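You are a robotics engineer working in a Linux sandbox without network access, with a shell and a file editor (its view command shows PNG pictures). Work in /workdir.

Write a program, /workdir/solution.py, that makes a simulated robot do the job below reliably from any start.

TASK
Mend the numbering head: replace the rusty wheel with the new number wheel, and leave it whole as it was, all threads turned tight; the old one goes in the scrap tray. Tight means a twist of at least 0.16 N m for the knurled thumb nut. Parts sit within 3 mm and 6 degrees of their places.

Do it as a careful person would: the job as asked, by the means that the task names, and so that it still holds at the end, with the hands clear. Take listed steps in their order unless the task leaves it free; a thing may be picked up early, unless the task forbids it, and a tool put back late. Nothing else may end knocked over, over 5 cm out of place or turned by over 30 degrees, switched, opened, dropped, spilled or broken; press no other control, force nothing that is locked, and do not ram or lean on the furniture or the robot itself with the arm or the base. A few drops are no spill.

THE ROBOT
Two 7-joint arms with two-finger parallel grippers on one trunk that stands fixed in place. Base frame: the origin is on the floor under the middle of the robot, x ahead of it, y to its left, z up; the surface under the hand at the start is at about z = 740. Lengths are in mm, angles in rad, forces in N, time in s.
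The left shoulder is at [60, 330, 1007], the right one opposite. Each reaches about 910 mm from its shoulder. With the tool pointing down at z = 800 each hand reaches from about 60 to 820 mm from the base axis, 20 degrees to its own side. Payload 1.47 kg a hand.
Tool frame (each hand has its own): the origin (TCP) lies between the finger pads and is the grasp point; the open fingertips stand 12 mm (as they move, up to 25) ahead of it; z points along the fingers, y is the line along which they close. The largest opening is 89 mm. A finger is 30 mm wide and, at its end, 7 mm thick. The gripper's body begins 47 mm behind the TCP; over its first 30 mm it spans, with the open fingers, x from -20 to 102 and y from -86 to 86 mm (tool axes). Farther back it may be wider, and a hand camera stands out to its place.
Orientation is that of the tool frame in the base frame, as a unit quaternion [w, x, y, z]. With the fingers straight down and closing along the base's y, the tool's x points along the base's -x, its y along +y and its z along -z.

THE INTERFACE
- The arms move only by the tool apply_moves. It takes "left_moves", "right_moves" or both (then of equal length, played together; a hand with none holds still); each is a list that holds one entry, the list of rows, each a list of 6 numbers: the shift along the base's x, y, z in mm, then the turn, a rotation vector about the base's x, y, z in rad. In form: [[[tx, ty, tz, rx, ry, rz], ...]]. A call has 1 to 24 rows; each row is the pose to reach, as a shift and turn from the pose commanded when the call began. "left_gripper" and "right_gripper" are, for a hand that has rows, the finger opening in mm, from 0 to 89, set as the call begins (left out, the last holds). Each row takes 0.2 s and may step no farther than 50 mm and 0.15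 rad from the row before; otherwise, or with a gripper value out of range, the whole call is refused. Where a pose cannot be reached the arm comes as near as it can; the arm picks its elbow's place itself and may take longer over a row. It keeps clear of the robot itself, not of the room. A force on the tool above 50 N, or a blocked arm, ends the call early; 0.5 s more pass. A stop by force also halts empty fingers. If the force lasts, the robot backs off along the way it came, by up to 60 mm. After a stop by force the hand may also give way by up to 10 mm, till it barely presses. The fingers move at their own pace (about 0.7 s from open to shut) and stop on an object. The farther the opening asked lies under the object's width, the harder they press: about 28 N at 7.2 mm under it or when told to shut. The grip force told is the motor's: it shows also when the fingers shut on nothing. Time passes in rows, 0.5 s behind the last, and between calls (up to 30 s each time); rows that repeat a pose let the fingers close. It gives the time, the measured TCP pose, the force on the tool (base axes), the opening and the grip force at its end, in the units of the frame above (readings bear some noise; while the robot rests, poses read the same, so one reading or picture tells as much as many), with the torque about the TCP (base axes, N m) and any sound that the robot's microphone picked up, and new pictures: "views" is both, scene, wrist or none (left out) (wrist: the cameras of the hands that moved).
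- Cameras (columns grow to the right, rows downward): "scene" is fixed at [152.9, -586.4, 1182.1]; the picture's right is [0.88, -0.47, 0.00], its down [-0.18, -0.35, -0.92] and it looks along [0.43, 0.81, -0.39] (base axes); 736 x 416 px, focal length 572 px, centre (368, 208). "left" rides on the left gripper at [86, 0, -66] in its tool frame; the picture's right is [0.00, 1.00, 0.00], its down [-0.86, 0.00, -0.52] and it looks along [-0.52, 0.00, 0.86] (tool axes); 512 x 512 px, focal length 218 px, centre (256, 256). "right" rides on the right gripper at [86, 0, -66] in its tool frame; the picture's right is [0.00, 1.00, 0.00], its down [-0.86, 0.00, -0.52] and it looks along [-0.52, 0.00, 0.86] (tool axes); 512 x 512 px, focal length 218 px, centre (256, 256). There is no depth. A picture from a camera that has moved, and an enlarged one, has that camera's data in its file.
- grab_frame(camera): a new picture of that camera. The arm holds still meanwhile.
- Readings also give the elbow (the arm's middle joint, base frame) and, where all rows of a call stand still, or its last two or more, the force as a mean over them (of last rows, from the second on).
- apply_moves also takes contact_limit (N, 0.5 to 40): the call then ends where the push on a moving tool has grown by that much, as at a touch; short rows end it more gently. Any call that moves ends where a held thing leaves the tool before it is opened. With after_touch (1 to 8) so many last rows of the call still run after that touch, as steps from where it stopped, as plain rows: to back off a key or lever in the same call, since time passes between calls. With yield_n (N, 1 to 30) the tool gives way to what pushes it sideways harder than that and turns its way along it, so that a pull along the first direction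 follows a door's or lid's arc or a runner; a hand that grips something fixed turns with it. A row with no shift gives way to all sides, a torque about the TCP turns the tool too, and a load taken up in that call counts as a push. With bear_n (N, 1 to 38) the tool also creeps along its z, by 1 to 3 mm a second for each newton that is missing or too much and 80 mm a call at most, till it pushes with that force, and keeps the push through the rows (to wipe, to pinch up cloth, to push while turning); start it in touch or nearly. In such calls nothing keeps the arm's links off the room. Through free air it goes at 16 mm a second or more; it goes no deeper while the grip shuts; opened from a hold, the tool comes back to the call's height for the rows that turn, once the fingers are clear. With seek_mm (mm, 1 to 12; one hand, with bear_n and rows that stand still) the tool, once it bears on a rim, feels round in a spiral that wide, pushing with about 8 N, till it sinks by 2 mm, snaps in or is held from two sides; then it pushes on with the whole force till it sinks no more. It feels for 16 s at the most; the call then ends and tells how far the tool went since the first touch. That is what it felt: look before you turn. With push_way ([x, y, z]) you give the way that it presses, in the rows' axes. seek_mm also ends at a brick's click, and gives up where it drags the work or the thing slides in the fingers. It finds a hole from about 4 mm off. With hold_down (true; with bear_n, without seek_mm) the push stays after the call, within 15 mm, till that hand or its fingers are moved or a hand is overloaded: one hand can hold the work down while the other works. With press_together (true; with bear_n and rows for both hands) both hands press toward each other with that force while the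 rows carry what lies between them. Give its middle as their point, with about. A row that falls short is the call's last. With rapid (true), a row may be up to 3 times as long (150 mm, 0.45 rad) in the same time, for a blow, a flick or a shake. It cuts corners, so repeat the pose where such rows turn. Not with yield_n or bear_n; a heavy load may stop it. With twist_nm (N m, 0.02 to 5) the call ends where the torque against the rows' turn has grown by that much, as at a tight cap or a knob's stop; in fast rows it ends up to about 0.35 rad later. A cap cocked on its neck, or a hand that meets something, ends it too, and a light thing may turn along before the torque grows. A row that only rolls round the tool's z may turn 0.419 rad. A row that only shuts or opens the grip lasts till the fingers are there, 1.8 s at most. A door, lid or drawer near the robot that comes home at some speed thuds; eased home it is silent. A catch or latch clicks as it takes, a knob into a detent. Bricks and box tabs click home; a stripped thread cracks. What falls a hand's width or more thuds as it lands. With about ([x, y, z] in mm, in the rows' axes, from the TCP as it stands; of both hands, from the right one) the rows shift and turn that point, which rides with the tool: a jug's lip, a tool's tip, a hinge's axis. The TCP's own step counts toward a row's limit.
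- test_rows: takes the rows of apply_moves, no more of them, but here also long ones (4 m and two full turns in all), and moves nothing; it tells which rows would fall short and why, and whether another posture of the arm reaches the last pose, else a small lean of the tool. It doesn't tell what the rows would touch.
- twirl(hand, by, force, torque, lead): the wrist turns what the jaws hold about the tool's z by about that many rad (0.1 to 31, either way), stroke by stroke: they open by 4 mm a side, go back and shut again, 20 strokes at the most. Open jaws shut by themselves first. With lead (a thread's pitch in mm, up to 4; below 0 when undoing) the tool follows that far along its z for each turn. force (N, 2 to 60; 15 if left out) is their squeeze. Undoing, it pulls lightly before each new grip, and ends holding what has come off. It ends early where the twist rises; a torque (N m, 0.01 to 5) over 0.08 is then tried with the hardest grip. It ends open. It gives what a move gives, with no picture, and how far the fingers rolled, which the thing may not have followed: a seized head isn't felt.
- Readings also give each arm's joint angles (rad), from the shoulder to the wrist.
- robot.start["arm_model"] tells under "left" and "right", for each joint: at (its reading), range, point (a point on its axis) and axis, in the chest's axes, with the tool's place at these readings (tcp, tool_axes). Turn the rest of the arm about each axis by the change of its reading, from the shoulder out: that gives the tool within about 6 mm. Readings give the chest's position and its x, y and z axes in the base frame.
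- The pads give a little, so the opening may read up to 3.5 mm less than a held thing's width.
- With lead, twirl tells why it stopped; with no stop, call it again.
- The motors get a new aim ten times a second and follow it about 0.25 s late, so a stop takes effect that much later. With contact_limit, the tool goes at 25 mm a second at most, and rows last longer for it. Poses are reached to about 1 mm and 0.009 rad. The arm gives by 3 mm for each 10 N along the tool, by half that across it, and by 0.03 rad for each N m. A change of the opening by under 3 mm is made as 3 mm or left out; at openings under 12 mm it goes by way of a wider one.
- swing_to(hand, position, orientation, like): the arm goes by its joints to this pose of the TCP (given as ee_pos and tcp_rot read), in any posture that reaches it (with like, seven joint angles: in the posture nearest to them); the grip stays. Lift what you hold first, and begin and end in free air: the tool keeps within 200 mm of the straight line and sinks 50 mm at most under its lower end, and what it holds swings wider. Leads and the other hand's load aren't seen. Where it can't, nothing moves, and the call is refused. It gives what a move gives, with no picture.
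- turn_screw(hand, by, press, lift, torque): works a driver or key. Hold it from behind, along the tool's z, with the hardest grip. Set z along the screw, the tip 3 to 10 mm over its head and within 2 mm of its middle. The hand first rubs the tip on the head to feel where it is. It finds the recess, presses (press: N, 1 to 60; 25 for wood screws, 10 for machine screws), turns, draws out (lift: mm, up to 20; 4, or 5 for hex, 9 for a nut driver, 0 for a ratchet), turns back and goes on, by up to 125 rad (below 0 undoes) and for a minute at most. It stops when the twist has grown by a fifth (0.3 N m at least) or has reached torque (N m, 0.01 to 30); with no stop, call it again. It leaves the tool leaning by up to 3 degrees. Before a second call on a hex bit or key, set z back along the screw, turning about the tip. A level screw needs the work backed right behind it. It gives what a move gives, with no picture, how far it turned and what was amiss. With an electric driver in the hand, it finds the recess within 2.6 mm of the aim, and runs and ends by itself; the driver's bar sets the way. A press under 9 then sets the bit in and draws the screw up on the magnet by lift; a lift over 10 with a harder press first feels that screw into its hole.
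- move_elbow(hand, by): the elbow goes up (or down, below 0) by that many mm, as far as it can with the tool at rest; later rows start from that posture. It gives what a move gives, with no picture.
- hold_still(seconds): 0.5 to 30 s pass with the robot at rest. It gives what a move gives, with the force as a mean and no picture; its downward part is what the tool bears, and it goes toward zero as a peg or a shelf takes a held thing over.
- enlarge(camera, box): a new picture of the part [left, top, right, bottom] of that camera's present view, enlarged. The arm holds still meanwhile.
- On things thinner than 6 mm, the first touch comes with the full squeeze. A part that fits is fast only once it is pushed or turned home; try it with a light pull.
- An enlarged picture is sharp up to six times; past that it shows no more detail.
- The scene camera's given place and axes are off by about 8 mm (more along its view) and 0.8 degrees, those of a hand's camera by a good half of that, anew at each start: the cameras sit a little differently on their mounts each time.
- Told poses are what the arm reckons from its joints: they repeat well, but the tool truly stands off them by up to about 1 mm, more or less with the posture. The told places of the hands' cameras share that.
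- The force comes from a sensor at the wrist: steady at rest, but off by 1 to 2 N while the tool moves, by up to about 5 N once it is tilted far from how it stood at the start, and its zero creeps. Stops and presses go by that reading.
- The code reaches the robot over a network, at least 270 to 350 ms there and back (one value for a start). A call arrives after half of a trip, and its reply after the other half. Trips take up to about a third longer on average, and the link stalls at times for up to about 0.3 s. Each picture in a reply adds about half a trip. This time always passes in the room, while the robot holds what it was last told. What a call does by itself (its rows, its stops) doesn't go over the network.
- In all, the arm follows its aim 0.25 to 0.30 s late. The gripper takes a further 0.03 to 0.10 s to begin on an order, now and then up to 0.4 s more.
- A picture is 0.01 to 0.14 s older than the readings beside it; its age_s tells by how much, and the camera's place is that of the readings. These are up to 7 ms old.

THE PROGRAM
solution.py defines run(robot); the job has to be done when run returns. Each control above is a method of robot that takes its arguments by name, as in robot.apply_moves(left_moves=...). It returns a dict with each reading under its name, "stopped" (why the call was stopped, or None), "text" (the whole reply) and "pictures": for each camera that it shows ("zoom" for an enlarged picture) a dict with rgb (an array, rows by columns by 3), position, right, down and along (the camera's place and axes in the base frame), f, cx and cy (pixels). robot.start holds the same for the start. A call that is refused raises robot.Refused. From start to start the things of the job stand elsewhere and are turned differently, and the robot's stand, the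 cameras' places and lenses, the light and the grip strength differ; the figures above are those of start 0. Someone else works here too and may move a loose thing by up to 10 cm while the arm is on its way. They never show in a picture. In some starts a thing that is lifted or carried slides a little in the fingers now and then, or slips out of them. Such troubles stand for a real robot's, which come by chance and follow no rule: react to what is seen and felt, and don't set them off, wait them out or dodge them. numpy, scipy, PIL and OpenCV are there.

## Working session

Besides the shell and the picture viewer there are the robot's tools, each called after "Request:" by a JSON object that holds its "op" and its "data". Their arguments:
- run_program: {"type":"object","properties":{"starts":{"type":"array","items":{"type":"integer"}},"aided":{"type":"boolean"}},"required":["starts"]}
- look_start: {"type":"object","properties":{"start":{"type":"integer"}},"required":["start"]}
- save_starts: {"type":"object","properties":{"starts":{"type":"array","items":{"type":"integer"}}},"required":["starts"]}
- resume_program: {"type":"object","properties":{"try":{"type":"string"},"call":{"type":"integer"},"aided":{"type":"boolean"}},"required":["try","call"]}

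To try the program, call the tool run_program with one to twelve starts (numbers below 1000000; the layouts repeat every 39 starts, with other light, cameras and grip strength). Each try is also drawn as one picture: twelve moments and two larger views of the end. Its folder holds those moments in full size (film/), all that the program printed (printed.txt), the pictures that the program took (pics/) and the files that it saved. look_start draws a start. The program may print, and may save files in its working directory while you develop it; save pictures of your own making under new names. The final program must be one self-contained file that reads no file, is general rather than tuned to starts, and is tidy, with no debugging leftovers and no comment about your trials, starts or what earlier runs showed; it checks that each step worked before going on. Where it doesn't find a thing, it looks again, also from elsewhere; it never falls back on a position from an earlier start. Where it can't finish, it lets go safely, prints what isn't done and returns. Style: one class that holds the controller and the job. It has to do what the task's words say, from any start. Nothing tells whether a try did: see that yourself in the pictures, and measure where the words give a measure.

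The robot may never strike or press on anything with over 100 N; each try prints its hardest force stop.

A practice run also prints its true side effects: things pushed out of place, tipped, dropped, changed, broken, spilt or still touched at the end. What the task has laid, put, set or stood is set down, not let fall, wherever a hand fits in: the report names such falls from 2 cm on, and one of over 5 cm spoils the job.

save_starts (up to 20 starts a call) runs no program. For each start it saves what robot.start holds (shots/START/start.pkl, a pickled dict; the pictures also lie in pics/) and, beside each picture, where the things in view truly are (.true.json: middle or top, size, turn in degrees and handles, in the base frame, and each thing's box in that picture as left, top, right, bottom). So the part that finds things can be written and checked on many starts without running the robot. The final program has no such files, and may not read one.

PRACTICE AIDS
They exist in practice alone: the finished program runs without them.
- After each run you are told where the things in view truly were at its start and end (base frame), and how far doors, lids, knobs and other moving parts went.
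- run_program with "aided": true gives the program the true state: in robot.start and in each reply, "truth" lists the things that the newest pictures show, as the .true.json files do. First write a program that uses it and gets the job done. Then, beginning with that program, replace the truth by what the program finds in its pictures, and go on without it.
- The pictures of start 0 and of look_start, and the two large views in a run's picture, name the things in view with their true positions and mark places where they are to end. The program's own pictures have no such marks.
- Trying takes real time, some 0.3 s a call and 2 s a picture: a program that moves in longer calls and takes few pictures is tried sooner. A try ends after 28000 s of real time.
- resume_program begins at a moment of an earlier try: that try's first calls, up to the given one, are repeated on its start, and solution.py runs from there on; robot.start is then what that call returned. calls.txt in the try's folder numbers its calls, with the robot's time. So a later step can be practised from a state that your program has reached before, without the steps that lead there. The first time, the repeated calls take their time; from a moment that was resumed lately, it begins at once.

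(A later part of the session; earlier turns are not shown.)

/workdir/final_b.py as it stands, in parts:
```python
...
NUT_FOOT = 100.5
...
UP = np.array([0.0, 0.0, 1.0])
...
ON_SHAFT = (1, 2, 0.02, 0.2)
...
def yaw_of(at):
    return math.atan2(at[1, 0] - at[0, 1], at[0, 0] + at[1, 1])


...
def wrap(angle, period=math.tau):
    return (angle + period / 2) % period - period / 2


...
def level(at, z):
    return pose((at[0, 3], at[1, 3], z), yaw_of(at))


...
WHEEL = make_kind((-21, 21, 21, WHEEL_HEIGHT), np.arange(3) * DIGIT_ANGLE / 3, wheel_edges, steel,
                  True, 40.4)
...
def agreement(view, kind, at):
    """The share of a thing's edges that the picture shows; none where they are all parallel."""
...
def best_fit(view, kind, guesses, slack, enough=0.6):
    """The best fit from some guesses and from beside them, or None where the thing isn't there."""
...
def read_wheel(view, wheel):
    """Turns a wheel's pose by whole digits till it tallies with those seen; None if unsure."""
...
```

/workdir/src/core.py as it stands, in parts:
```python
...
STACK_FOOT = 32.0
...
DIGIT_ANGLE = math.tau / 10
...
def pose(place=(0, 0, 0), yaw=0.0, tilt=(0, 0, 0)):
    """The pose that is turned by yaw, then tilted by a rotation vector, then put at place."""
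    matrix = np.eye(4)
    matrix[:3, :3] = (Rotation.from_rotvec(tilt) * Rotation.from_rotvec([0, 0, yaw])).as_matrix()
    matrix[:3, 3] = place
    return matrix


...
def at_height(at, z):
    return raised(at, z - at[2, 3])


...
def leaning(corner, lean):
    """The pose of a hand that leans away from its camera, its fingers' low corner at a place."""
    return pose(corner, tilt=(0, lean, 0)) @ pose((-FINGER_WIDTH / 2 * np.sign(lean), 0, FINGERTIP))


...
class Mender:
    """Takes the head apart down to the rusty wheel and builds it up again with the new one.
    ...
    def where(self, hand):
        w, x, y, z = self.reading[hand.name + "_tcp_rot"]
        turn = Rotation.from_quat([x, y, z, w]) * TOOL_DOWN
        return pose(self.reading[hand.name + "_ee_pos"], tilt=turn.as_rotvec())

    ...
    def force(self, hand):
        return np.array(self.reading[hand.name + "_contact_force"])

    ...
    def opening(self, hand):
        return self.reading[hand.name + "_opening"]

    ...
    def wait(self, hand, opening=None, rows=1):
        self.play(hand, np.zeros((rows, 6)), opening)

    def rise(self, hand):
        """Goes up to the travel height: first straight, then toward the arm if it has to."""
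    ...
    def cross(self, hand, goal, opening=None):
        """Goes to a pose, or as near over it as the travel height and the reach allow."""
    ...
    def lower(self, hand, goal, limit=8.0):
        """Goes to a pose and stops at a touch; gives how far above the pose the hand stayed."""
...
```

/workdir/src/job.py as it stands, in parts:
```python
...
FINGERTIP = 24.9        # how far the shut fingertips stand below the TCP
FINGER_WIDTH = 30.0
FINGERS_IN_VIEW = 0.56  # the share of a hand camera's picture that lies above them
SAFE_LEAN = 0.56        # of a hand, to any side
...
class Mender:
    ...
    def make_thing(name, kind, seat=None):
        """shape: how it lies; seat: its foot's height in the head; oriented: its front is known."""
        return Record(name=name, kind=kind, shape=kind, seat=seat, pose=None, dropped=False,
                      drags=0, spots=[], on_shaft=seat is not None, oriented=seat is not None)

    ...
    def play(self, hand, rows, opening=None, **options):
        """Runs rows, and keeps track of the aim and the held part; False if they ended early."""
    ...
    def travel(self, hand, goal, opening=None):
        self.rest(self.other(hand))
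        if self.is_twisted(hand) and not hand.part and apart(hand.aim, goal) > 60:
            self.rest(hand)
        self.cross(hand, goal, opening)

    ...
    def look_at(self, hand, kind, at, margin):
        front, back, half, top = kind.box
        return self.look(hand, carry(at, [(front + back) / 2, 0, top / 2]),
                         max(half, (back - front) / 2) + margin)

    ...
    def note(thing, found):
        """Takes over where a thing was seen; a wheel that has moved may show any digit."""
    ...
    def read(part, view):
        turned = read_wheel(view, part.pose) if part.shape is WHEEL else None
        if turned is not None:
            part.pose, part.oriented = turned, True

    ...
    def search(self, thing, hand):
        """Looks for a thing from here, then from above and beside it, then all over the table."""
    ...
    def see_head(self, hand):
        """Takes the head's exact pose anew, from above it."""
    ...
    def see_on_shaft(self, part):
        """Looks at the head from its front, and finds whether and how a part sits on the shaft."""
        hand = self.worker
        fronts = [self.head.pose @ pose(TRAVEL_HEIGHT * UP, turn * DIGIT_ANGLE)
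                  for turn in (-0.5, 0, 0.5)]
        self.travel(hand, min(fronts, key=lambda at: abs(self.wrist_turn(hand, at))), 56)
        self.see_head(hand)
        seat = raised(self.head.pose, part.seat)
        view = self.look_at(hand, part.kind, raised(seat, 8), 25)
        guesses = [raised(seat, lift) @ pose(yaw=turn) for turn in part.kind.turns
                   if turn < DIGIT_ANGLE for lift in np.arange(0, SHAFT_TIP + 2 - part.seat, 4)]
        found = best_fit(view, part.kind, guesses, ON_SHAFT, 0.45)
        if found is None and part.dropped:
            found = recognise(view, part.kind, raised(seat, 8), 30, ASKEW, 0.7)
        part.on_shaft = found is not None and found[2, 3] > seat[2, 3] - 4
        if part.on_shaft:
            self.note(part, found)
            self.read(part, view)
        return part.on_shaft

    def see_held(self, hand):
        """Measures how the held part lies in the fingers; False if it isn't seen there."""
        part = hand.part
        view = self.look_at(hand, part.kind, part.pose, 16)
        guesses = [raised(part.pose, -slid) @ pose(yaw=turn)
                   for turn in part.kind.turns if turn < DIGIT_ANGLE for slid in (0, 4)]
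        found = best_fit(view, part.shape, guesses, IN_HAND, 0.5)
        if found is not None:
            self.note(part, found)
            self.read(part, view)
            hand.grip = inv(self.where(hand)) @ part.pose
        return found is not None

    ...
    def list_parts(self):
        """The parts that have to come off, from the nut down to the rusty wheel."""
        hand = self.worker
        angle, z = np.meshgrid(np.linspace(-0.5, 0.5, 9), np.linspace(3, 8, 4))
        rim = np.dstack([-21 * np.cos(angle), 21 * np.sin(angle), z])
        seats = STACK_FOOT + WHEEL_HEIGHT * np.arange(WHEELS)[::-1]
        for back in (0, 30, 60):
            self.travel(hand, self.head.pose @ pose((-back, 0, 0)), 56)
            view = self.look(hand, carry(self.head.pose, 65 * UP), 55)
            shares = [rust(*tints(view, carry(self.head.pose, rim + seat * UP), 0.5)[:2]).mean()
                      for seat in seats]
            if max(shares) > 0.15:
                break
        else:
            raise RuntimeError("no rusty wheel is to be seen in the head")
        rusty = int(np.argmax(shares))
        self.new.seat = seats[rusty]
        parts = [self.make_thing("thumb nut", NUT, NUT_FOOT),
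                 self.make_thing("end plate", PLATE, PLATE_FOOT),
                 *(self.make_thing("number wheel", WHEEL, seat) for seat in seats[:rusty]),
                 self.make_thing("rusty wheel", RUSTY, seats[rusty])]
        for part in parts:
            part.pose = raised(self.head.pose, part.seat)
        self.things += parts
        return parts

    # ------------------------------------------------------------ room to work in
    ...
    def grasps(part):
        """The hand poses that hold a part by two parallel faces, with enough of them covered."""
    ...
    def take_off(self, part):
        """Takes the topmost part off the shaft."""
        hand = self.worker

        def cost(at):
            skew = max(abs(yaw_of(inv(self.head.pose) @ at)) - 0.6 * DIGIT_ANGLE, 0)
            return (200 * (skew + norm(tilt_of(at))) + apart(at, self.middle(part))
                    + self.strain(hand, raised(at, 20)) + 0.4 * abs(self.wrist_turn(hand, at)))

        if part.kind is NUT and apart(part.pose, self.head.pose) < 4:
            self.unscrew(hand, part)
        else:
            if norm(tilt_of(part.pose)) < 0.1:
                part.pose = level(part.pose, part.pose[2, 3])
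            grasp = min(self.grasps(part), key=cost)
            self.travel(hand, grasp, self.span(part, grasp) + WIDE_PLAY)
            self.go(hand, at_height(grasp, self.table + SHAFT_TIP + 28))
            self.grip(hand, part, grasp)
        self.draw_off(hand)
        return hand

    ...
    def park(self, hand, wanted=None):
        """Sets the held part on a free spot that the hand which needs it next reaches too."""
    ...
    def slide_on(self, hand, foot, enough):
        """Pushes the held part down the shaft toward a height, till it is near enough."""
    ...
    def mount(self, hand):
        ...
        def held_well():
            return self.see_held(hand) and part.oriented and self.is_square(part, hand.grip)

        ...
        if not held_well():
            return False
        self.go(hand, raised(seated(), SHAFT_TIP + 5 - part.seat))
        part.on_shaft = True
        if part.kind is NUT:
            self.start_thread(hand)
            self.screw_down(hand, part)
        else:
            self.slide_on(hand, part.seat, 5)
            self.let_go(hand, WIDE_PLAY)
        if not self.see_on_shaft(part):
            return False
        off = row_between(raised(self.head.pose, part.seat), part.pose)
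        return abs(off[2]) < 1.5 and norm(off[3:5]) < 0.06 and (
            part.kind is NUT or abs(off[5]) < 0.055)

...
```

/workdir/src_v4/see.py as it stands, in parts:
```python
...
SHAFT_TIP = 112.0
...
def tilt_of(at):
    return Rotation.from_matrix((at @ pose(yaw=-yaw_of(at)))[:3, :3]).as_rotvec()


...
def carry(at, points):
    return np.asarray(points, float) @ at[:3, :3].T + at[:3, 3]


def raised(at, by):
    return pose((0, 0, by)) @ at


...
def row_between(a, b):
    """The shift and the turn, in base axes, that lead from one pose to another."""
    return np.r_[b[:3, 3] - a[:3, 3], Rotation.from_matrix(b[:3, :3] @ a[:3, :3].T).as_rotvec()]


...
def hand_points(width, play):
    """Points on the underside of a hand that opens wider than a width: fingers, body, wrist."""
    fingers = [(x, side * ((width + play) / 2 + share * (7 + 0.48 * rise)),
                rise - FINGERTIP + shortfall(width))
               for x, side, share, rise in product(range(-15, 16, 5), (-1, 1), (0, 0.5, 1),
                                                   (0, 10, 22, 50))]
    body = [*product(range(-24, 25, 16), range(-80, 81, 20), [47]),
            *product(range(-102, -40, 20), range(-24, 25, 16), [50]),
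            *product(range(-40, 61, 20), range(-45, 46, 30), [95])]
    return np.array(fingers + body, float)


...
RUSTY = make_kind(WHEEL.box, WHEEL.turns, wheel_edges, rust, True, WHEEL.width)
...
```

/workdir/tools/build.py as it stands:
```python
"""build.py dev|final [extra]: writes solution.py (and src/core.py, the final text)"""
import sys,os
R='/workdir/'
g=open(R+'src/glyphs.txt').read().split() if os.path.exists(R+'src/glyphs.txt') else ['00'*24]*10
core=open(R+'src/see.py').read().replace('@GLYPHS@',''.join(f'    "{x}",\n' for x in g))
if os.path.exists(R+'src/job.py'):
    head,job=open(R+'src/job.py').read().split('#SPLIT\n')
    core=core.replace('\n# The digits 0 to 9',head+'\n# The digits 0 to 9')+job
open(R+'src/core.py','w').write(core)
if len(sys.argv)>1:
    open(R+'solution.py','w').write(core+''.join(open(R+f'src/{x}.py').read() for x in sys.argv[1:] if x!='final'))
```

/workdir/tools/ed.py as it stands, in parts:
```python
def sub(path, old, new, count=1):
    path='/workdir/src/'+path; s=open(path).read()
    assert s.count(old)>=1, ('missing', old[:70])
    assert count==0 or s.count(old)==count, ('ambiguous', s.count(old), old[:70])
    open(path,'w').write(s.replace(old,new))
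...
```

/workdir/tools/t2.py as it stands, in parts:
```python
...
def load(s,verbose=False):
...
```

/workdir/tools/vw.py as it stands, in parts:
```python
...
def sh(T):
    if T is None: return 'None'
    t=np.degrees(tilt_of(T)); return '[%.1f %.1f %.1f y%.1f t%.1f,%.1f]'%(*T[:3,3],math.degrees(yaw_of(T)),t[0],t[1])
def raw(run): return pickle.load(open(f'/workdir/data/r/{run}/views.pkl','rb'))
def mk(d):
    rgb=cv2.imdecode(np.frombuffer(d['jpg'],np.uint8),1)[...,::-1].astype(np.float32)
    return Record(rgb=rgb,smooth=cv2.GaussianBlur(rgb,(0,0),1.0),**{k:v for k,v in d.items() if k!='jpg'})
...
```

View /workdir/view/a1.png

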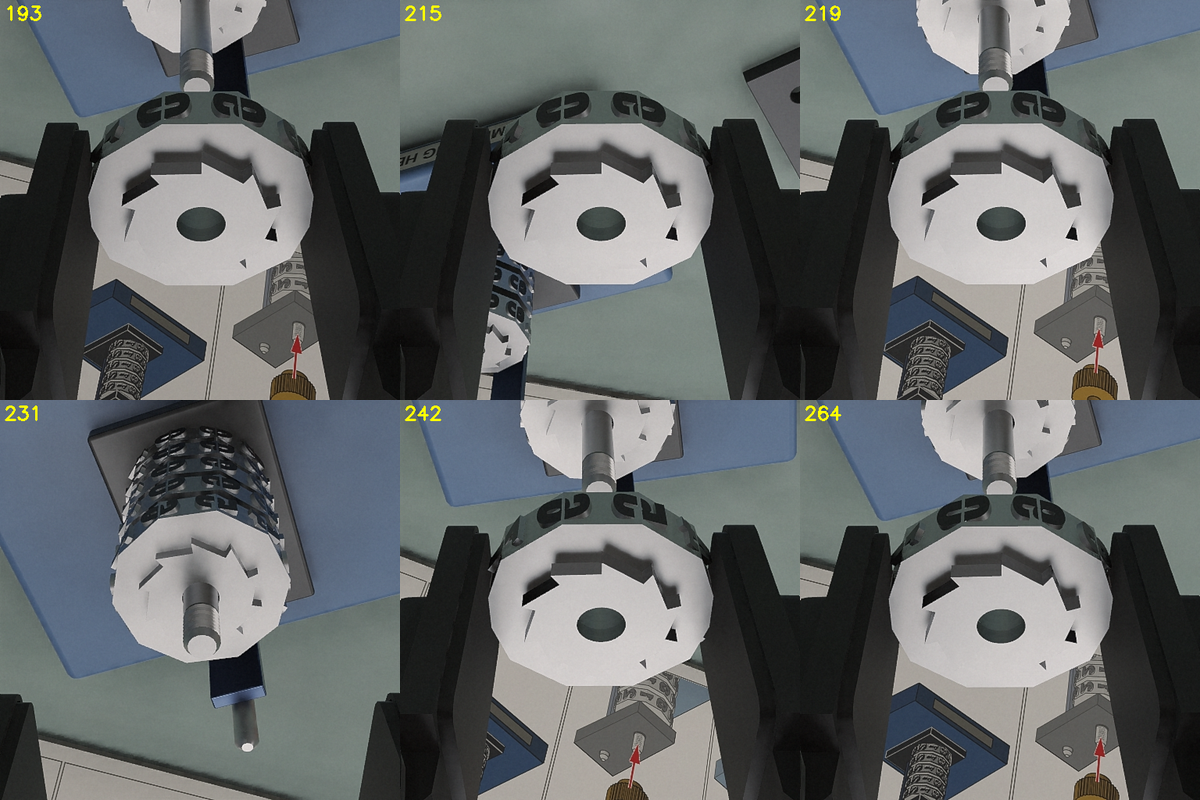

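```bash
cd /workdir && python3 - <<'E'
import glob,re
n=0; rel=[]
for f in sorted(glob.glob('data/r/*/log.txt')):
    L=open(f).read().split('\n')
    for i,l in enumerate(L):
        if re.search(r'mount>(mount>)?let_go',l) and 'let_go' not in L[i-1]:
            seg=L[i:i+10]; st=[x for x in seg if 'FIT' in x and 'STAND' in x]; w=[x for x in seg if 'READ' in x]
            if not st or not w or 'None' in w[0]: continue
            y=lambda s:float(re.search(r' y(-?[\d.]+)',s).group(1)); d=(y(w[0])-y(st[0])+180)%360-180; n+=1
            wob=sum('wobble' in x for x in L[i-8:i]); F=re.search(r'aim\[(.*?)\] F\[(.*?)\]',L[i-1]); rel.append((abs(d),wob))
            if abs(d)>1.6: print(f[7:-8],i,round(d,1),'wobbles',wob,F.groups() if F else '')
print(n); 
from collections import Counter; print(Counter(w for _,w in rel))
E
```

```text
88
Counter({1: 47, 0: 34, 2: 5, 3: 2})
```

```bash
cd /workdir && cat > solution.py <<'E'
def show(tag,r):
    print(tag,r['clock'],r['left_ee_pos'],r['left_tcp_rot'],r['left_contact_force'],r['left_moment'],r['left_opening'],r['stopped'],[(t['centre'][2],t['yaw'],t['tilt']) for t in r.get('truth',[]) if 'number wheel' in t['name']])
def run(robot):
    show('start',robot.start)
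    for o in (None,55.4,None):
        k={} if o is None else {'left_gripper':o}
        show(o,robot.apply_moves(left_moves=[[[0]*6]],views='wrist',**k))
    show('up',robot.apply_moves(left_moves=[[[0,0,20,0,0,0],[0,0,40,0,0,0],[0,0,60,0,0,0]]],views='wrist'))
    raise SystemError('probe only')
E
```

```text
(no output)
```

Request:
{"op": "resume_program", "data": {"try": "033_start195020", "call": 189, "aided": true}}

```text
start 195020: the program crashed; ended at 350 s after 4 calls; force stops 0; side effects: none; picture: runs/034_start195020/film.png
truly, at the start (base frame, mm): numbering head stand middle [682.0, 277.0, 796.0], turned -49.0 degrees; number wheel middle [676.0, 271.0, 778.0], turned -49.0 degrees; number wheel middle [676.0, 271.0, 790.0], turned -49.0 degrees; number wheel middle [676.0, 271.0, 802.0], turned -49.0 degrees; new number wheel middle [760.0, 119.0, 746.0], turned 107.0 degrees; number wheel middle [676.0, 271.0, 826.0], turned -49.0 degrees; end plate middle [688.0, 281.0, 836.0], turned -49.0 degrees; knurled thumb nut middle [676.0, 271.0, 849.0], turned -49.0 degrees; rusty wheel middle [676.0, 271.0, 814.0], turned -49.0 degrees; scrap top [591.0, 522.0, 744.0], turned -79.0 degrees; scrap tray middle [591.0, 522.0, 751.0], turned -79.0 degrees
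truly, at the end (base frame, mm): numbering head stand middle [682.0, 277.0, 796.0], turned -49.0 degrees; number wheel middle [676.0, 271.0, 778.0], turned -49.0 degrees; number wheel middle [676.0, 271.0, 790.0], turned -49.0 degrees; number wheel middle [676.0, 271.0, 802.0], turned -49.0 degrees; new number wheel middle [677.0, 272.0, 814.0], turned -49.0 degrees; number wheel middle [677.0, 272.0, 826.0], turned -49.0 degrees; end plate middle [574.0, 387.0, 744.0], turned -40.0 degrees; knurled thumb nut middle [568.0, 164.0, 748.0], turned -1.0 degrees; rusty wheel middle [594.0, 524.0, 750.0], turned -68.0 degrees; scrap top [591.0, 522.0, 744.0], turned -79.0 degrees; numbering head leaflet middle [908.0, 397.0, 873.0], turned -87.0 degrees; scrap tray middle [591.0, 522.0, 751.0], turned -79.0 degrees
start 344.4 [676.1, 271.3, 844.4] [0.002, -0.198, 0.98, 0.0] [-0.3, 0.0, -0.1] [-0.02, 0.0, -0.02] 40.5 stopped in row 1 (left hand): the force on the tool changed by as much as was asked; the commanded pose now lies on the row's line, as far along as the tool got [(778.0, -49.0, 0), (790.0, -49.0, 0), (802.0, -49.0, 0), (814.0, -49.0, 0), (826.0, -49.0, 0)]
None 345.4 [676.1, 271.3, 844.4] [0.002, -0.198, 0.98, 0.0] [-0.2, 0.1, 0.0] [-0.02, -0.03, -0.02] 40.5 None [(778.0, -49.0, 0), (790.0, -49.0, 0), (802.0, -49.0, 0), (814.0, -49.0, 0), (826.0, -49.0, 0)]
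55.4 346.8 [676.5, 271.3, 844.3] [0.002, -0.198, 0.98, 0.0] [0.0, 0.3, -0.3] [-0.05, -0.02, -0.03] 54.7 None [(778.0, -49.0, 0), (790.0, -49.0, 0), (802.0, -49.0, 0), (814.0, -49.0, 0), (826.0, -49.0, 0)]
None 348.0 [676.5, 271.2, 844.4] [0.002, -0.198, 0.98, 0.0] [-0.2, 0.2, -0.3] [-0.05, -0.03, -0.02] 54.7 None [(778.0, -49.0, 0), (790.0, -49.0, 0), (802.0, -49.0, 0), (814.0, -49.0, 0), (826.0, -49.0, 0)]
up 349.6 [676.4, 270.8, 903.7] [0.002, -0.198, 0.98, 0.0] [0.0, 0.2, -0.6] [-0.04, 0.0, -0.02] 54.7 None [(778.0, -49.0, 0), (790.0, -49.0, 0), (802.0, -49.0, 0), (814.0, -49.0, 0), (826.0, -49.0, 0)]
Traceback (most recent call last):
  File "solution.py", line 9, in run
    raise SystemError('probe only')
SystemError: probe only
```

```bash
cd /workdir && cat > solution.py <<'E'
def show(tag,r):
    print(tag,r['clock'],r['left_ee_pos'],r['left_tcp_rot'],r['left_contact_force'],r['left_opening'],r['left_joint angles'],r['stopped'],[(t['centre'][2],t['yaw'],t['tilt']) for t in r.get('truth',[]) if 'number wheel' in t['name']])
def run(robot):
    show('start',robot.start)
    show('now',robot.apply_moves(left_moves=[[[0]*6]],views='wrist'))
    raise SystemError('probe only')
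E
python3 - <<'E'
import json,glob
for n in range(200,246):
    for f in glob.glob('/workdir/data/k/033_start195020/pics/%03d_*.json'%n): print(n,f[-9:-5],json.load(open(f))['position'],end='; ')
E
sed -n 150,200p data/k/033_start195020/calls.txt | awk '{printf "%s %s %s; ", $1,$2,substr($4,1,3)}'
```

```text
202 zoom [596.5, 238.6, 971.7]; 203 zoom [596.5, 238.6, 971.7]; 206 left [438.2, 233.8, 970.8]; 207 zoom [438.4, 233.8, 970.8]; 210 zoom [438.8, 233.8, 850.6]; 215 zoom [437.9, 234.3, 970.8]; 218 zoom [595.4, 237.8, 970.5]; 219 zoom [595.2, 237.9, 970.7]; 230 zoom [596.2, 237.7, 970.8]; 231 zoom [596.2, 237.7, 970.8]; 233 zoom [596.2, 237.7, 970.8]; 234 zoom [596.2, 237.7, 970.8]; 242 zoom [602.4, 225.8, 970.9]; 243 zoom [602.4, 225.9, 970.9]; 150 271.4 app; 151 277.0 app; 152 277.3 enl; 153 278.7 app; 154 280.3 app; 155 282.1 app; 156 284.2 app; 157 284.5 enl; 158 289.7 app; 159 290.1 enl; 160 290.6 enl; 161 292.1 app; 162 294.1 app; 163 298.9 app; 164 301.5 app; 165 302.7 app; 166 304.2 app; 167 305.3 app; 168 305.6 enl; 169 306.1 enl; 170 309.8 app; 171 310.1 gra; 172 310.6 enl; 173 312.5 app; 174 318.1 app; 175 318.5 enl; 176 319.8 app; 177 321.4 app; 178 322.7 app; 179 324.7 app; 180 325.0 enl; 181 327.0 app; 182 327.3 enl; 183 327.8 enl; 184 329.4 app; 185 331.4 app; 186 336.2 app; 187 337.9 app; 188 342.7 app; 189 344.4 app; 190 345.6 app; 191 347.1 app; 192 348.1 app; 193 348.4 enl; 194 348.9 enl; 195 351.2 app; 196 351.5 enl; 197 352.0 enl; 198 354.8 app; 199 355.9 app; 200 358.1 app; 
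```

Request:
{"op": "resume_program", "data": {"try": "033_start195020", "call": 190, "aided": true}}

```text
start 195020: the program crashed; ended at 347 s after 1 calls; force stops 0; side effects: none; picture: runs/035_start195020/film.png
truly, at the start (base frame, mm): numbering head stand middle [682.0, 277.0, 796.0], turned -49.0 degrees; number wheel middle [676.0, 271.0, 778.0], turned -49.0 degrees; number wheel middle [676.0, 271.0, 790.0], turned -49.0 degrees; number wheel middle [676.0, 271.0, 802.0], turned -49.0 degrees; new number wheel middle [760.0, 119.0, 746.0], turned 107.0 degrees; number wheel middle [676.0, 271.0, 826.0], turned -49.0 degrees; end plate middle [688.0, 281.0, 836.0], turned -49.0 degrees; knurled thumb nut middle [676.0, 271.0, 849.0], turned -49.0 degrees; rusty wheel middle [676.0, 271.0, 814.0], turned -49.0 degrees; scrap top [591.0, 522.0, 744.0], turned -79.0 degrees; scrap tray middle [591.0, 522.0, 751.0], turned -79.0 degrees
truly, at the end (base frame, mm): numbering head stand middle [682.0, 277.0, 796.0], turned -49.0 degrees; number wheel middle [676.0, 272.0, 778.0], turned -45.0 degrees; number wheel middle [676.0, 272.0, 790.0], turned -44.0 degrees; number wheel middle [676.0, 272.0, 802.0], turned -44.0 degrees; new number wheel middle [676.0, 272.0, 814.0], turned -44.0 degrees; number wheel middle [676.0, 272.0, 826.0], turned 104.0 degrees; end plate middle [574.0, 387.0, 744.0], turned -40.0 degrees; knurled thumb nut middle [568.0, 164.0, 748.0], turned -1.0 degrees; rusty wheel middle [594.0, 524.0, 750.0], turned -68.0 degrees; scrap top [591.0, 522.0, 744.0], turned -79.0 degrees; numbering head leaflet middle [908.0, 397.0, 873.0], turned -87.0 degrees; scrap tray middle [591.0, 522.0, 751.0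], turned -79.0 degrees
start 345.6 [676.1, 271.3, 844.4] [0.002, -0.198, 0.98, 0.0] [-0.1, 0.1, 0.0] 54.7 [-0.08, 0.635, 0.225, 1.529, -0.161, 0.993, -2.55] None [(778.0, -45.0, 0), (790.0, -44.0, 0), (802.0, -44.0, 0), (814.0, -44.0, 0), (826.0, 104.0, 0)]
now 346.6 [676.1, 271.3, 844.3] [0.002, -0.198, 0.98, 0.0] [-0.1, 0.1, 0.1] 54.7 [-0.08, 0.635, 0.225, 1.529, -0.161, 0.993, -2.55] None [(778.0, -45.0, 0), (790.0, -44.0, 0), (802.0, -44.0, 0), (814.0, -44.0, 0), (826.0, 104.0, 0)]
Traceback (most recent call last):
  File "solution.py", line 6, in run
    raise SystemError('probe only')
SystemError: probe only
```

```bash
cd /workdir && cat > solution.py <<'E'
import numpy as np
def yaws(r): return [t['yaw'] for t in sorted(r.get('truth',[]),key=lambda t:t.get('centre',[0,0,0])[2]) if 'number wheel' in t['name']]
def run(robot):
    mv=lambda rows,**k: robot.apply_moves(left_moves=[[[*map(float,r),0,0,0] for r in rows]],**k)
    r=mv([[0,0,0]],left_gripper=55.4); r=robot.grab_frame(camera='left'); print('first',yaws(r))
    rng=np.random.default_rng(1); log=open('cyc.txt','w',buffering=1); at=np.zeros(3); n=0
    for k in range(120):
        off=np.r_[rng.uniform(-1.6,1.6,2),0]; dz=rng.choice([0,-.6])
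        mv([[0,0,0]],left_gripper=0); a=mv([off+[0,0,dz]]); y0=yaws(robot.grab_frame(camera='left'))
        b=mv([[0,0,0]],left_gripper=55.4); y1=yaws(mv([-off-[0,0,dz]],views='wrist'))
        d=[(q-p+180)%360-180 for p,q in zip(y0,y1)]
        line=f"{k} {off[:2].round(1)} {dz} {a['left_ee_pos']} F{a['left_contact_force']} {d}"; print(line,file=log)
        if max(map(abs,d))>2 and n<12: print(line); n+=1
    raise SystemError('probe only')
E
```

```text
(no output)
```

Request:
{"op": "resume_program", "data": {"try": "033_start195020", "call": 189, "aided": true}}

```text
start 195020: the program crashed; ended at 1011 s after 602 calls; force stops 0; side effects: none; picture: runs/036_start195020/film.png
truly, at the start (base frame, mm): numbering head stand middle [682.0, 277.0, 796.0], turned -49.0 degrees; number wheel middle [676.0, 271.0, 778.0], turned -49.0 degrees; number wheel middle [676.0, 271.0, 790.0], turned -49.0 degrees; number wheel middle [676.0, 271.0, 802.0], turned -49.0 degrees; new number wheel middle [760.0, 119.0, 746.0], turned 107.0 degrees; number wheel middle [676.0, 271.0, 826.0], turned -49.0 degrees; end plate middle [688.0, 281.0, 836.0], turned -49.0 degrees; knurled thumb nut middle [676.0, 271.0, 849.0], turned -49.0 degrees; rusty wheel middle [676.0, 271.0, 814.0], turned -49.0 degrees; scrap top [591.0, 522.0, 744.0], turned -79.0 degrees; scrap tray middle [591.0, 522.0, 751.0], turned -79.0 degrees
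truly, at the end (base frame, mm): numbering head stand middle [682.0, 276.0, 796.0], turned -49.0 degrees; number wheel middle [676.0, 271.0, 778.0], turned -45.0 degrees; number wheel middle [676.0, 271.0, 790.0], turned -45.0 degrees; number wheel middle [676.0, 271.0, 802.0], turned -47.0 degrees; new number wheel middle [676.0, 271.0, 814.0], turned -110.0 degrees; number wheel middle [676.0, 271.0, 826.0], turned 95.0 degrees; end plate middle [574.0, 387.0, 744.0], turned -40.0 degrees; knurled thumb nut middle [568.0, 164.0, 748.0], turned -1.0 degrees; rusty wheel middle [594.0, 524.0, 750.0], turned -68.0 degrees; scrap top [591.0, 522.0, 744.0], turned -79.0 degrees; numbering head leaflet middle [908.0, 397.0, 873.0], turned -87.0 degrees; scrap tray middle [591.0, 522.0, 751.0], turned -79.0 degrees
first [-45.0, -44.0, -44.0, -44.0, 104.0]
Traceback (most recent call last):
  File "solution.py", line 14, in run
    raise SystemError('probe only')
SystemError: probe only
```

```bash
cd /workdir; cp final_b.py solution.py; cp runs/036_start195020/cyc.txt data/k/; awk -F'F' '{print $2}' data/k/cyc.txt | sed 's/.*\] \[/[/' | sort | uniq -c | sort -rn | head; head -5 data/k/cyc.txt
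```

```text
    113 [0.0, 0.0, 0.0, 0.0, 0.0]
      3 [0.0, 0.0, 0.0, 0.0, -1.0]
      1 [1.0, 0.0, 0.0, 0.0, 0.0]
      1 [0.0, -1.0, 0.0, 0.0, -1.0]
      1 [0.0, -1.0, -1.0, -1.0, 0.0]
      1 [-1.0, 0.0, 0.0, 0.0, 0.0]
0 [0.  1.4] 0.0 [676.9, 271.8, 844.7] F[1.2, -1.0, 2.4] [0.0, 0.0, 0.0, 0.0, 0.0]
1 [ 1.4 -0.6] 0.0 [677.0, 271.4, 844.4] F[-2.4, 1.0, 0.2] [0.0, 0.0, 0.0, 0.0, 0.0]
2 [-0.2  1. ] 0.0 [676.3, 271.8, 844.4] F[0.5, -1.0, -0.2] [0.0, 0.0, 0.0, 0.0, 0.0]
3 [ 0.2 -1.5] 0.0 [676.9, 271.1, 844.6] F[0.9, 1.6, -0.3] [0.0, 0.0, 0.0, 0.0, 0.0]
4 [0.8 0.1] -0.6 [677.1, 271.2, 844.2] F[-2.8, 1.1, 1.9] [0.0, 0.0, 0.0, 0.0, 0.0]
```

```bash
cd /workdir && python3 tools/build.py && cp src/core.py solution.py && cat >> solution.py <<'E'

def yaws(r): return [t['yaw'] for t in sorted(r.get('truth',[]),key=lambda t:t.get('centre',[0,0,0])[2]) if 'number wheel' in t['name']]
def run(robot):
    import pickle
    s0=dict(robot.start); 
    class R:
        Refused=robot.Refused
        def __getattr__(s,k): return getattr(robot,k)
    m=Mender.__new__(Mender); m.robot=robot; m.reading=robot.start; m.table=740.
    h=Record(name='left',side=1,shoulder=np.array([60,330,1007.]),part=None); h.aim=m.where(h)
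    head=pose((676.2,271.4,740),math.radians(41))
    def show(t): print(t,m.opening(h),m.force(h),m.reading['stopped'],yaws(robot.grab_frame(camera='left')))
    m.wait(h,55.4); show('release')
    at=head@pose(yaw=-DIGIT_ANGLE/2)@leaning((-4,0,STACK_FOOT+2),-0.5)
    m.cross(h,at); print(m.lower(h,at)); show('down')
    for k in range(4):
        m.wait(h,0); show('shut'); m.wait(h,55.4); show('open')
    m.rise(h); show('up')
    raise SystemError('probe only')
E
```

```text
(no output)
```

Request:
{"op": "resume_program", "data": {"try": "033_start195020", "call": 189, "aided": true}}

```text
start 195020: the program crashed; ended at 372 s after 24 calls; force stops 0; side effects: none; picture: runs/037_start195020/film.png
truly, at the start (base frame, mm): numbering head stand middle [682.0, 277.0, 796.0], turned -49.0 degrees; number wheel middle [676.0, 271.0, 778.0], turned -49.0 degrees; number wheel middle [676.0, 271.0, 790.0], turned -49.0 degrees; number wheel middle [676.0, 271.0, 802.0], turned -49.0 degrees; new number wheel middle [760.0, 119.0, 746.0], turned 107.0 degrees; number wheel middle [676.0, 271.0, 826.0], turned -49.0 degrees; end plate middle [688.0, 281.0, 836.0], turned -49.0 degrees; knurled thumb nut middle [676.0, 271.0, 849.0], turned -49.0 degrees; rusty wheel middle [676.0, 271.0, 814.0], turned -49.0 degrees; scrap top [591.0, 522.0, 744.0], turned -79.0 degrees; scrap tray middle [591.0, 522.0, 751.0], turned -79.0 degrees
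truly, at the end (base frame, mm): numbering head stand middle [682.0, 276.0, 796.0], turned -49.0 degrees; number wheel middle [676.0, 271.0, 778.0], turned -52.0 degrees; number wheel middle [676.0, 271.0, 790.0], turned -51.0 degrees; number wheel middle [676.0, 271.0, 802.0], turned -79.0 degrees; new number wheel middle [676.0, 271.0, 814.0], turned -150.0 degrees; number wheel middle [676.0, 271.0, 826.0], turned -100.0 degrees; end plate middle [574.0, 387.0, 744.0], turned -40.0 degrees; knurled thumb nut middle [568.0, 164.0, 748.0], turned -1.0 degrees; rusty wheel middle [594.0, 524.0, 750.0], turned -68.0 degrees; scrap top [591.0, 522.0, 744.0], turned -79.0 degrees; numbering head leaflet middle [908.0, 397.0, 873.0], turned -87.0 degrees; scrap tray middle [591.0, 522.0, 751.0], turned -79.0 degrees
release 54.7 [-0.1  0.1  0. ] None [-45.0, -44.0, -44.0, -44.0, 104.0]
0.15681112986669632
down 54.7 [ 0.2  0.2 -0.2] None [-45.0, -44.0, -44.0, -44.0, 104.0]
shut 41.2 [ 0.1 -0.4 -0.1] None [-45.0, -45.0, -45.0, -45.0, 103.0]
open 55.7 [ 0.1  0.  -0.1] None [-45.0, -45.0, -45.0, -45.0, 103.0]
shut 40.7 [-0.2  0.4 -0.1] None [-45.0, -45.0, -45.0, -45.0, 103.0]
open 55.7 [ 0.1  0.  -0.2] None [-45.0, -45.0, -45.0, -45.0, 103.0]
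shut 41.6 [1.9 1.4 1.9] None [-53.0, -55.0, -61.0, -57.0, -65.0]
open 55.2 [ 0.   0.  -0.3] None [-53.0, -55.0, -60.0, -57.0, -65.0]
shut 41.6 [-0.3  0.2 -0.3] None [-53.0, -55.0, -60.0, -57.0, -65.0]
open 54.7 [-0.2  0.  -0.4] None [-52.0, -51.0, -79.0, -150.0, -100.0]
up 54.7 [ 0.2 -0.2 -0.5] None [-52.0, -51.0, -79.0, -150.0, -100.0]
Traceback (most recent call last):
  File "solution.py", line 1711, in run
    raise SystemError('probe only')
SystemError: probe only
```

```bash
cd /workdir; cp src/core.py solution.py && cat >> solution.py <<'E'

def run(robot):
    m=Mender.__new__(Mender); m.robot=robot; m.reading=robot.start; m.table=740.
    h=Record(name='left',side=1,shoulder=np.array([60,330,1007.]),part=None); h.aim=m.where(h)
    m.wait(h); m.wait(h,55.4)
    print(m.lower(h,at_height(h.aim,740+STACK_FOOT+24),5),m.where(h)[2,3]-740,m.force(h),m.reading['stopped'])
    raise SystemError('probe only')
E
```

```text
(no output)
```

Request:
{"op": "resume_program", "data": {"try": "033_start195020", "call": 189, "aided": true}}

```text
start 195020: the program crashed; ended at 351 s after 4 calls; force stops 0; side effects: nh base is still touched; picture: runs/038_start195020/film.png
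truly, at the start (base frame, mm): numbering head stand middle [682.0, 277.0, 796.0], turned -49.0 degrees; number wheel middle [676.0, 271.0, 778.0], turned -49.0 degrees; number wheel middle [676.0, 271.0, 790.0], turned -49.0 degrees; number wheel middle [676.0, 271.0, 802.0], turned -49.0 degrees; new number wheel middle [760.0, 119.0, 746.0], turned 107.0 degrees; number wheel middle [676.0, 271.0, 826.0], turned -49.0 degrees; end plate middle [688.0, 281.0, 836.0], turned -49.0 degrees; knurled thumb nut middle [676.0, 271.0, 849.0], turned -49.0 degrees; rusty wheel middle [676.0, 271.0, 814.0], turned -49.0 degrees; scrap top [591.0, 522.0, 744.0], turned -79.0 degrees; scrap tray middle [591.0, 522.0, 751.0], turned -79.0 degrees
truly, at the end (base frame, mm): numbering head stand middle [682.0, 277.0, 796.0], turned -49.0 degrees; number wheel middle [676.0, 271.0, 778.0], turned -49.0 degrees; number wheel middle [676.0, 271.0, 790.0], turned -49.0 degrees; number wheel middle [676.0, 271.0, 802.0], turned -49.0 degrees; new number wheel middle [676.0, 271.0, 814.0], turned -48.0 degrees; number wheel middle [676.0, 272.0, 826.0], turned -47.0 degrees; end plate middle [574.0, 387.0, 744.0], turned -40.0 degrees; knurled thumb nut middle [568.0, 164.0, 748.0], turned -1.0 degrees; rusty wheel middle [594.0, 524.0, 750.0], turned -68.0 degrees; scrap top [591.0, 522.0, 744.0], turned -79.0 degrees; numbering head leaflet middle [908.0, 397.0, 873.0], turned -87.0 degrees; scrap tray middle [591.0, 522.0, 751.0], turned -79.0 degrees
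8.899999999999977 64.89999999999998 [-0.8  0.3  0.7] stopped in row 1 (left hand): the force on the tool changed by as much as was asked; the commanded pose now lies on the row's line, as far along as the tool got
Traceback (most recent call last):
  File "solution.py", line 1699, in run
    raise SystemError('probe only')
SystemError: probe only
```

```bash
cd /workdir && cp final_b.py solution.py; cat > /tmp/t12.py <<'E'
import sys,time,glob; sys.path[:0]=['/workdir/tools']
from vw import *
from multiprocessing import Pool
cv2.setNumThreads(1)
def job(run):
    out=[]
    try: R=raw(run)['views']
    except Exception: return out
    for p,d in enumerate(R[:-1]):
        if not d['stack'].endswith('mount>see_head') or d['fits'][0][3] is None or not d['truth'] or not R[p+1]['fits']: continue
        held=R[p+1]['fits'][0][0]
        if held=='NUT': continue
        h=level(d['fits'][0][3]@pose(NUT_FOOT*UP),740)
        W=[t for t in d['truth'] if 'number wheel' in t['name'] and t['centre'][2]<835 and norm(t['centre'][:2]-h[:2,3])<4]
        if not W: continue
        t=max(W,key=lambda t:t['centre'][2]); seat=at_height(h,t['centre'][2]-6); v=mk(d)
        f=best_fit(v,WHEEL,[seat@pose(yaw=k) for k in WHEEL.turns],ON_SHAFT,.3)
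        if f is None: out.append((run,p,held,0,0,None)); continue
        r=read_wheel(v,f); true=math.radians(t['yaw']+90)
        out.append((run,p,held,agreement(v,WHEEL,f),math.degrees(wrap(yaw_of(f)-true,DIGIT_ANGLE)),None if r is None else round(wrap(yaw_of(r)-true)/DIGIT_ANGLE)))
    return out
runs=sorted(os.path.basename(r) for r in glob.glob('/workdir/data/r/0*') if r.split('/')[-1]>'015')
with Pool(4) as P: res=sum(P.map(job,runs,1),[])
from collections import Counter
for k in('WHEEL','PLATE'):
    a=np.array([r[3:5] for r in res if r[2]==k]); print(k,len(a),'q',np.percentile(a[:,0],[0,10,50,100]),'err',np.percentile(a[:,1],[0,10,50,90,100]),Counter(r[5] for r in res if r[2]==k))
E
OMP_NUM_THREADS=1 timeout 570 python3 /tmp/t12.py
```

```text
WHEEL 76 q [0.71 0.76 0.81 0.87] err [-0.78 -0.5   0.01  0.61  0.9 ] Counter({None: 73, 0: 3})
PLATE 35 q [0.49 0.51 0.57 0.77] err [-0.91 -0.87 -0.25  0.27  0.5 ] Counter({None: 30, 0: 5})
```

```bash
cd /workdir && cat > /tmp/e4.py <<'E'
import sys; sys.path.insert(0,'/workdir/tools')
from ed import *
sub('job.py','''FINGER_WIDTH = 30.0
''','''PALM = 47.0             # how far above it the gripper's body begins
FINGER_WIDTH = 30.0
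''')
sub('see.py','range(-80, 81, 20), [47]),','range(-80, 81, 20), [PALM]),')
sub('job.py','''    def see_held(self, hand):
''','''    def see_turned(self, hand):
        """The topmost part on the shaft, if it is a wheel that has been turned out of line."""
        top = max(self.things, key=lambda thing: thing.seat if thing.on_shaft else 0)
        if top.kind is not WHEEL:
            return None
        top.pose = raised(self.head.pose, top.seat)
        view = self.look_at(hand, WHEEL, top.pose, 14)
        guesses = [top.pose @ pose(yaw=turn) for turn in WHEEL.turns]
        found = best_fit(view, WHEEL, guesses, ON_SHAFT, 0.45)
        if found is not None:
            self.note(top, found)
            self.read(top, view)
        return top if abs(yaw_of(inv(self.head.pose) @ top.pose)) > 0.07 else None

    def see_held(self, hand):
''')
sub('job.py','''                 *(self.make_thing("number wheel", WHEEL, seat) for seat in seats[:rusty]),
                 self.make_thing("rusty wheel", RUSTY, seats[rusty])]
        for part in parts:
            part.pose = raised(self.head.pose, part.seat)
        self.things += parts
        return parts
''','''                 *(self.make_thing("number wheel", WHEEL, seat) for seat in seats)]
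        parts[2 + rusty] = self.make_thing("rusty wheel", RUSTY, seats[rusty])
        for part in parts:
            part.pose = raised(self.head.pose, part.seat)
        self.things += parts
        return [part for part in parts if part.seat >= self.new.seat]
''')
sub('job.py','''            skew = max(abs(yaw_of(inv(self.head.pose) @ at)) - 0.6 * DIGIT_ANGLE, 0)
''','''            x, _, z = carry(inv(at) @ self.head.pose, SHAFT_TIP * UP)
            if x < 28 and z > PALM - 2:
                return math.inf
            skew = max(abs(yaw_of(inv(self.head.pose) @ at)) - 0.6 * DIGIT_ANGLE, 0)
''')
sub('job.py','''        """Takes the topmost part off the shaft."""
''','''        """Takes the topmost part off the shaft, with the palm clear of the shaft's tip."""
''')
sub('job.py','''        self.see_head(hand)
        if not held_well():
            return False
''','''        self.see_head(hand)
        turned = self.see_turned(hand)
        if turned:
            self.park(hand)
            self.bring(turned, self.mount)
        if turned or not held_well():
            return False
''')
sub('job.py','self.slide_on(hand, part.seat, 5)','self.slide_on(hand, max(part.seat, SHAFT_TIP - PALM - part.kind.grip_height), 5)')
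E
python3 /tmp/e4.py; cat > src/exp6.py <<'E'

class Exp(Dev):
    """turns lower wheels once the rusty one is off"""
    def yaws(s): return [(round(t['centre'][2]),round((t['yaw']+90-math.degrees(yaw_of(s.head.pose))+180)%360-180)) for t in s.robot.grab_frame(camera=s.worker.name).get('truth',[]) if 'number wheel' in t['name']]
    def bring(s,part,deliver):
        if part is s.new and not hasattr(s,'did'):
            s.did=1; h=s.worker; mode=int(s.head.pose[0,3]/10)%2
            at=s.head.pose@pose(yaw=DIGIT_ANGLE/2)@(leaning((-4,0,STACK_FOOT+2),-0.5) if mode else pose((0,0,56+25.5)))
            s.travel(h,at,55.4); s.lower(h,at); s.wait(h,0)
            s.play(h,[row_between(h.aim,s.head.pose@pose(yaw=-t)@inv(s.head.pose)@h.aim) for t in np.linspace(0,.15 if mode else DIGIT_ANGLE,12)])
            s.wait(h,55.4); s.rise(h); print(mode,s.yaws())
        return super().bring(part,deliver)
Dev=Exp
E
python3 tools/build.py dev exp6
python3 - <<'E'
import sys; sys.path[:0]=['/workdir/tools']
from vw import *
for seat in (32,44):
    part=Mender.make_thing('w',WHEEL,seat); part.pose=pose((0,0,seat)); ok=[]
    for at in Mender.grasps(part):
        x,_,z=carry(inv(at),SHAFT_TIP*UP)
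        if abs(yaw_of(at)-.314)<.01 and not(x<28 and z>45): ok.append((round(norm(tilt_of(at)),2),sh(at),round(x),round(z)))
    print(sorted(ok)[:8])
E
```

```text
[(np.float64(0.4), '[-4.6 -1.5 61.4 y18.0 t7.1,-21.8]', 24, 45), (np.float64(0.4), '[4.6 1.5 61.4 y18.0 t-7.1,21.8]', -24, 45), (np.float64(0.55), '[-4.0 -1.3 61.7 y18.0 t9.7,-30.0]', 30, 41), (np.float64(0.55), '[4.0 1.3 61.7 y18.0 t-9.7,30.0]', -30, 41), (np.float64(0.9), '[-0.8 -0.3 59.8 y18.0 t-15.9,49.0]', -40, 33), (np.float64(0.9), '[-4.0 -1.3 59.8 y18.0 t15.9,-49.0]', 43, 29), (np.float64(0.9), '[-9.7 -3.1 59.8 y18.0 t15.9,-49.0]', 47, 24), (np.float64(0.9), '[0.8 0.3 59.8 y18.0 t15.9,-49.0]', 40, 33)]
[(np.float64(0.0), '[-10.5 -3.4 69.5 y18.0 t0.0,0.0]', 11, 42), (np.float64(0.0), '[-5.7 -1.9 69.5 y18.0 t0.0,0.0]', 6, 42), (np.float64(0.0), '[0.0 0.0 69.5 y18.0 t0.0,0.0]', 0, 42), (np.float64(0.0), '[10.5 3.4 69.5 y18.0 t0.0,0.0]', -11, 42), (np.float64(0.0), '[5.7 1.9 69.5 y18.0 t0.0,0.0]', -6, 42), (np.float64(0.2), '[-0.7 -0.2 72.0 y18.0 t-3.5,10.9]', -7, 39), (np.float64(0.2), '[-10.7 -3.5 72.0 y18.0 t3.5,-10.9]', 19, 37), (np.float64(0.2), '[-5.0 -1.6 72.0 y18.0 t3.5,-10.9]', 13, 38)]
```

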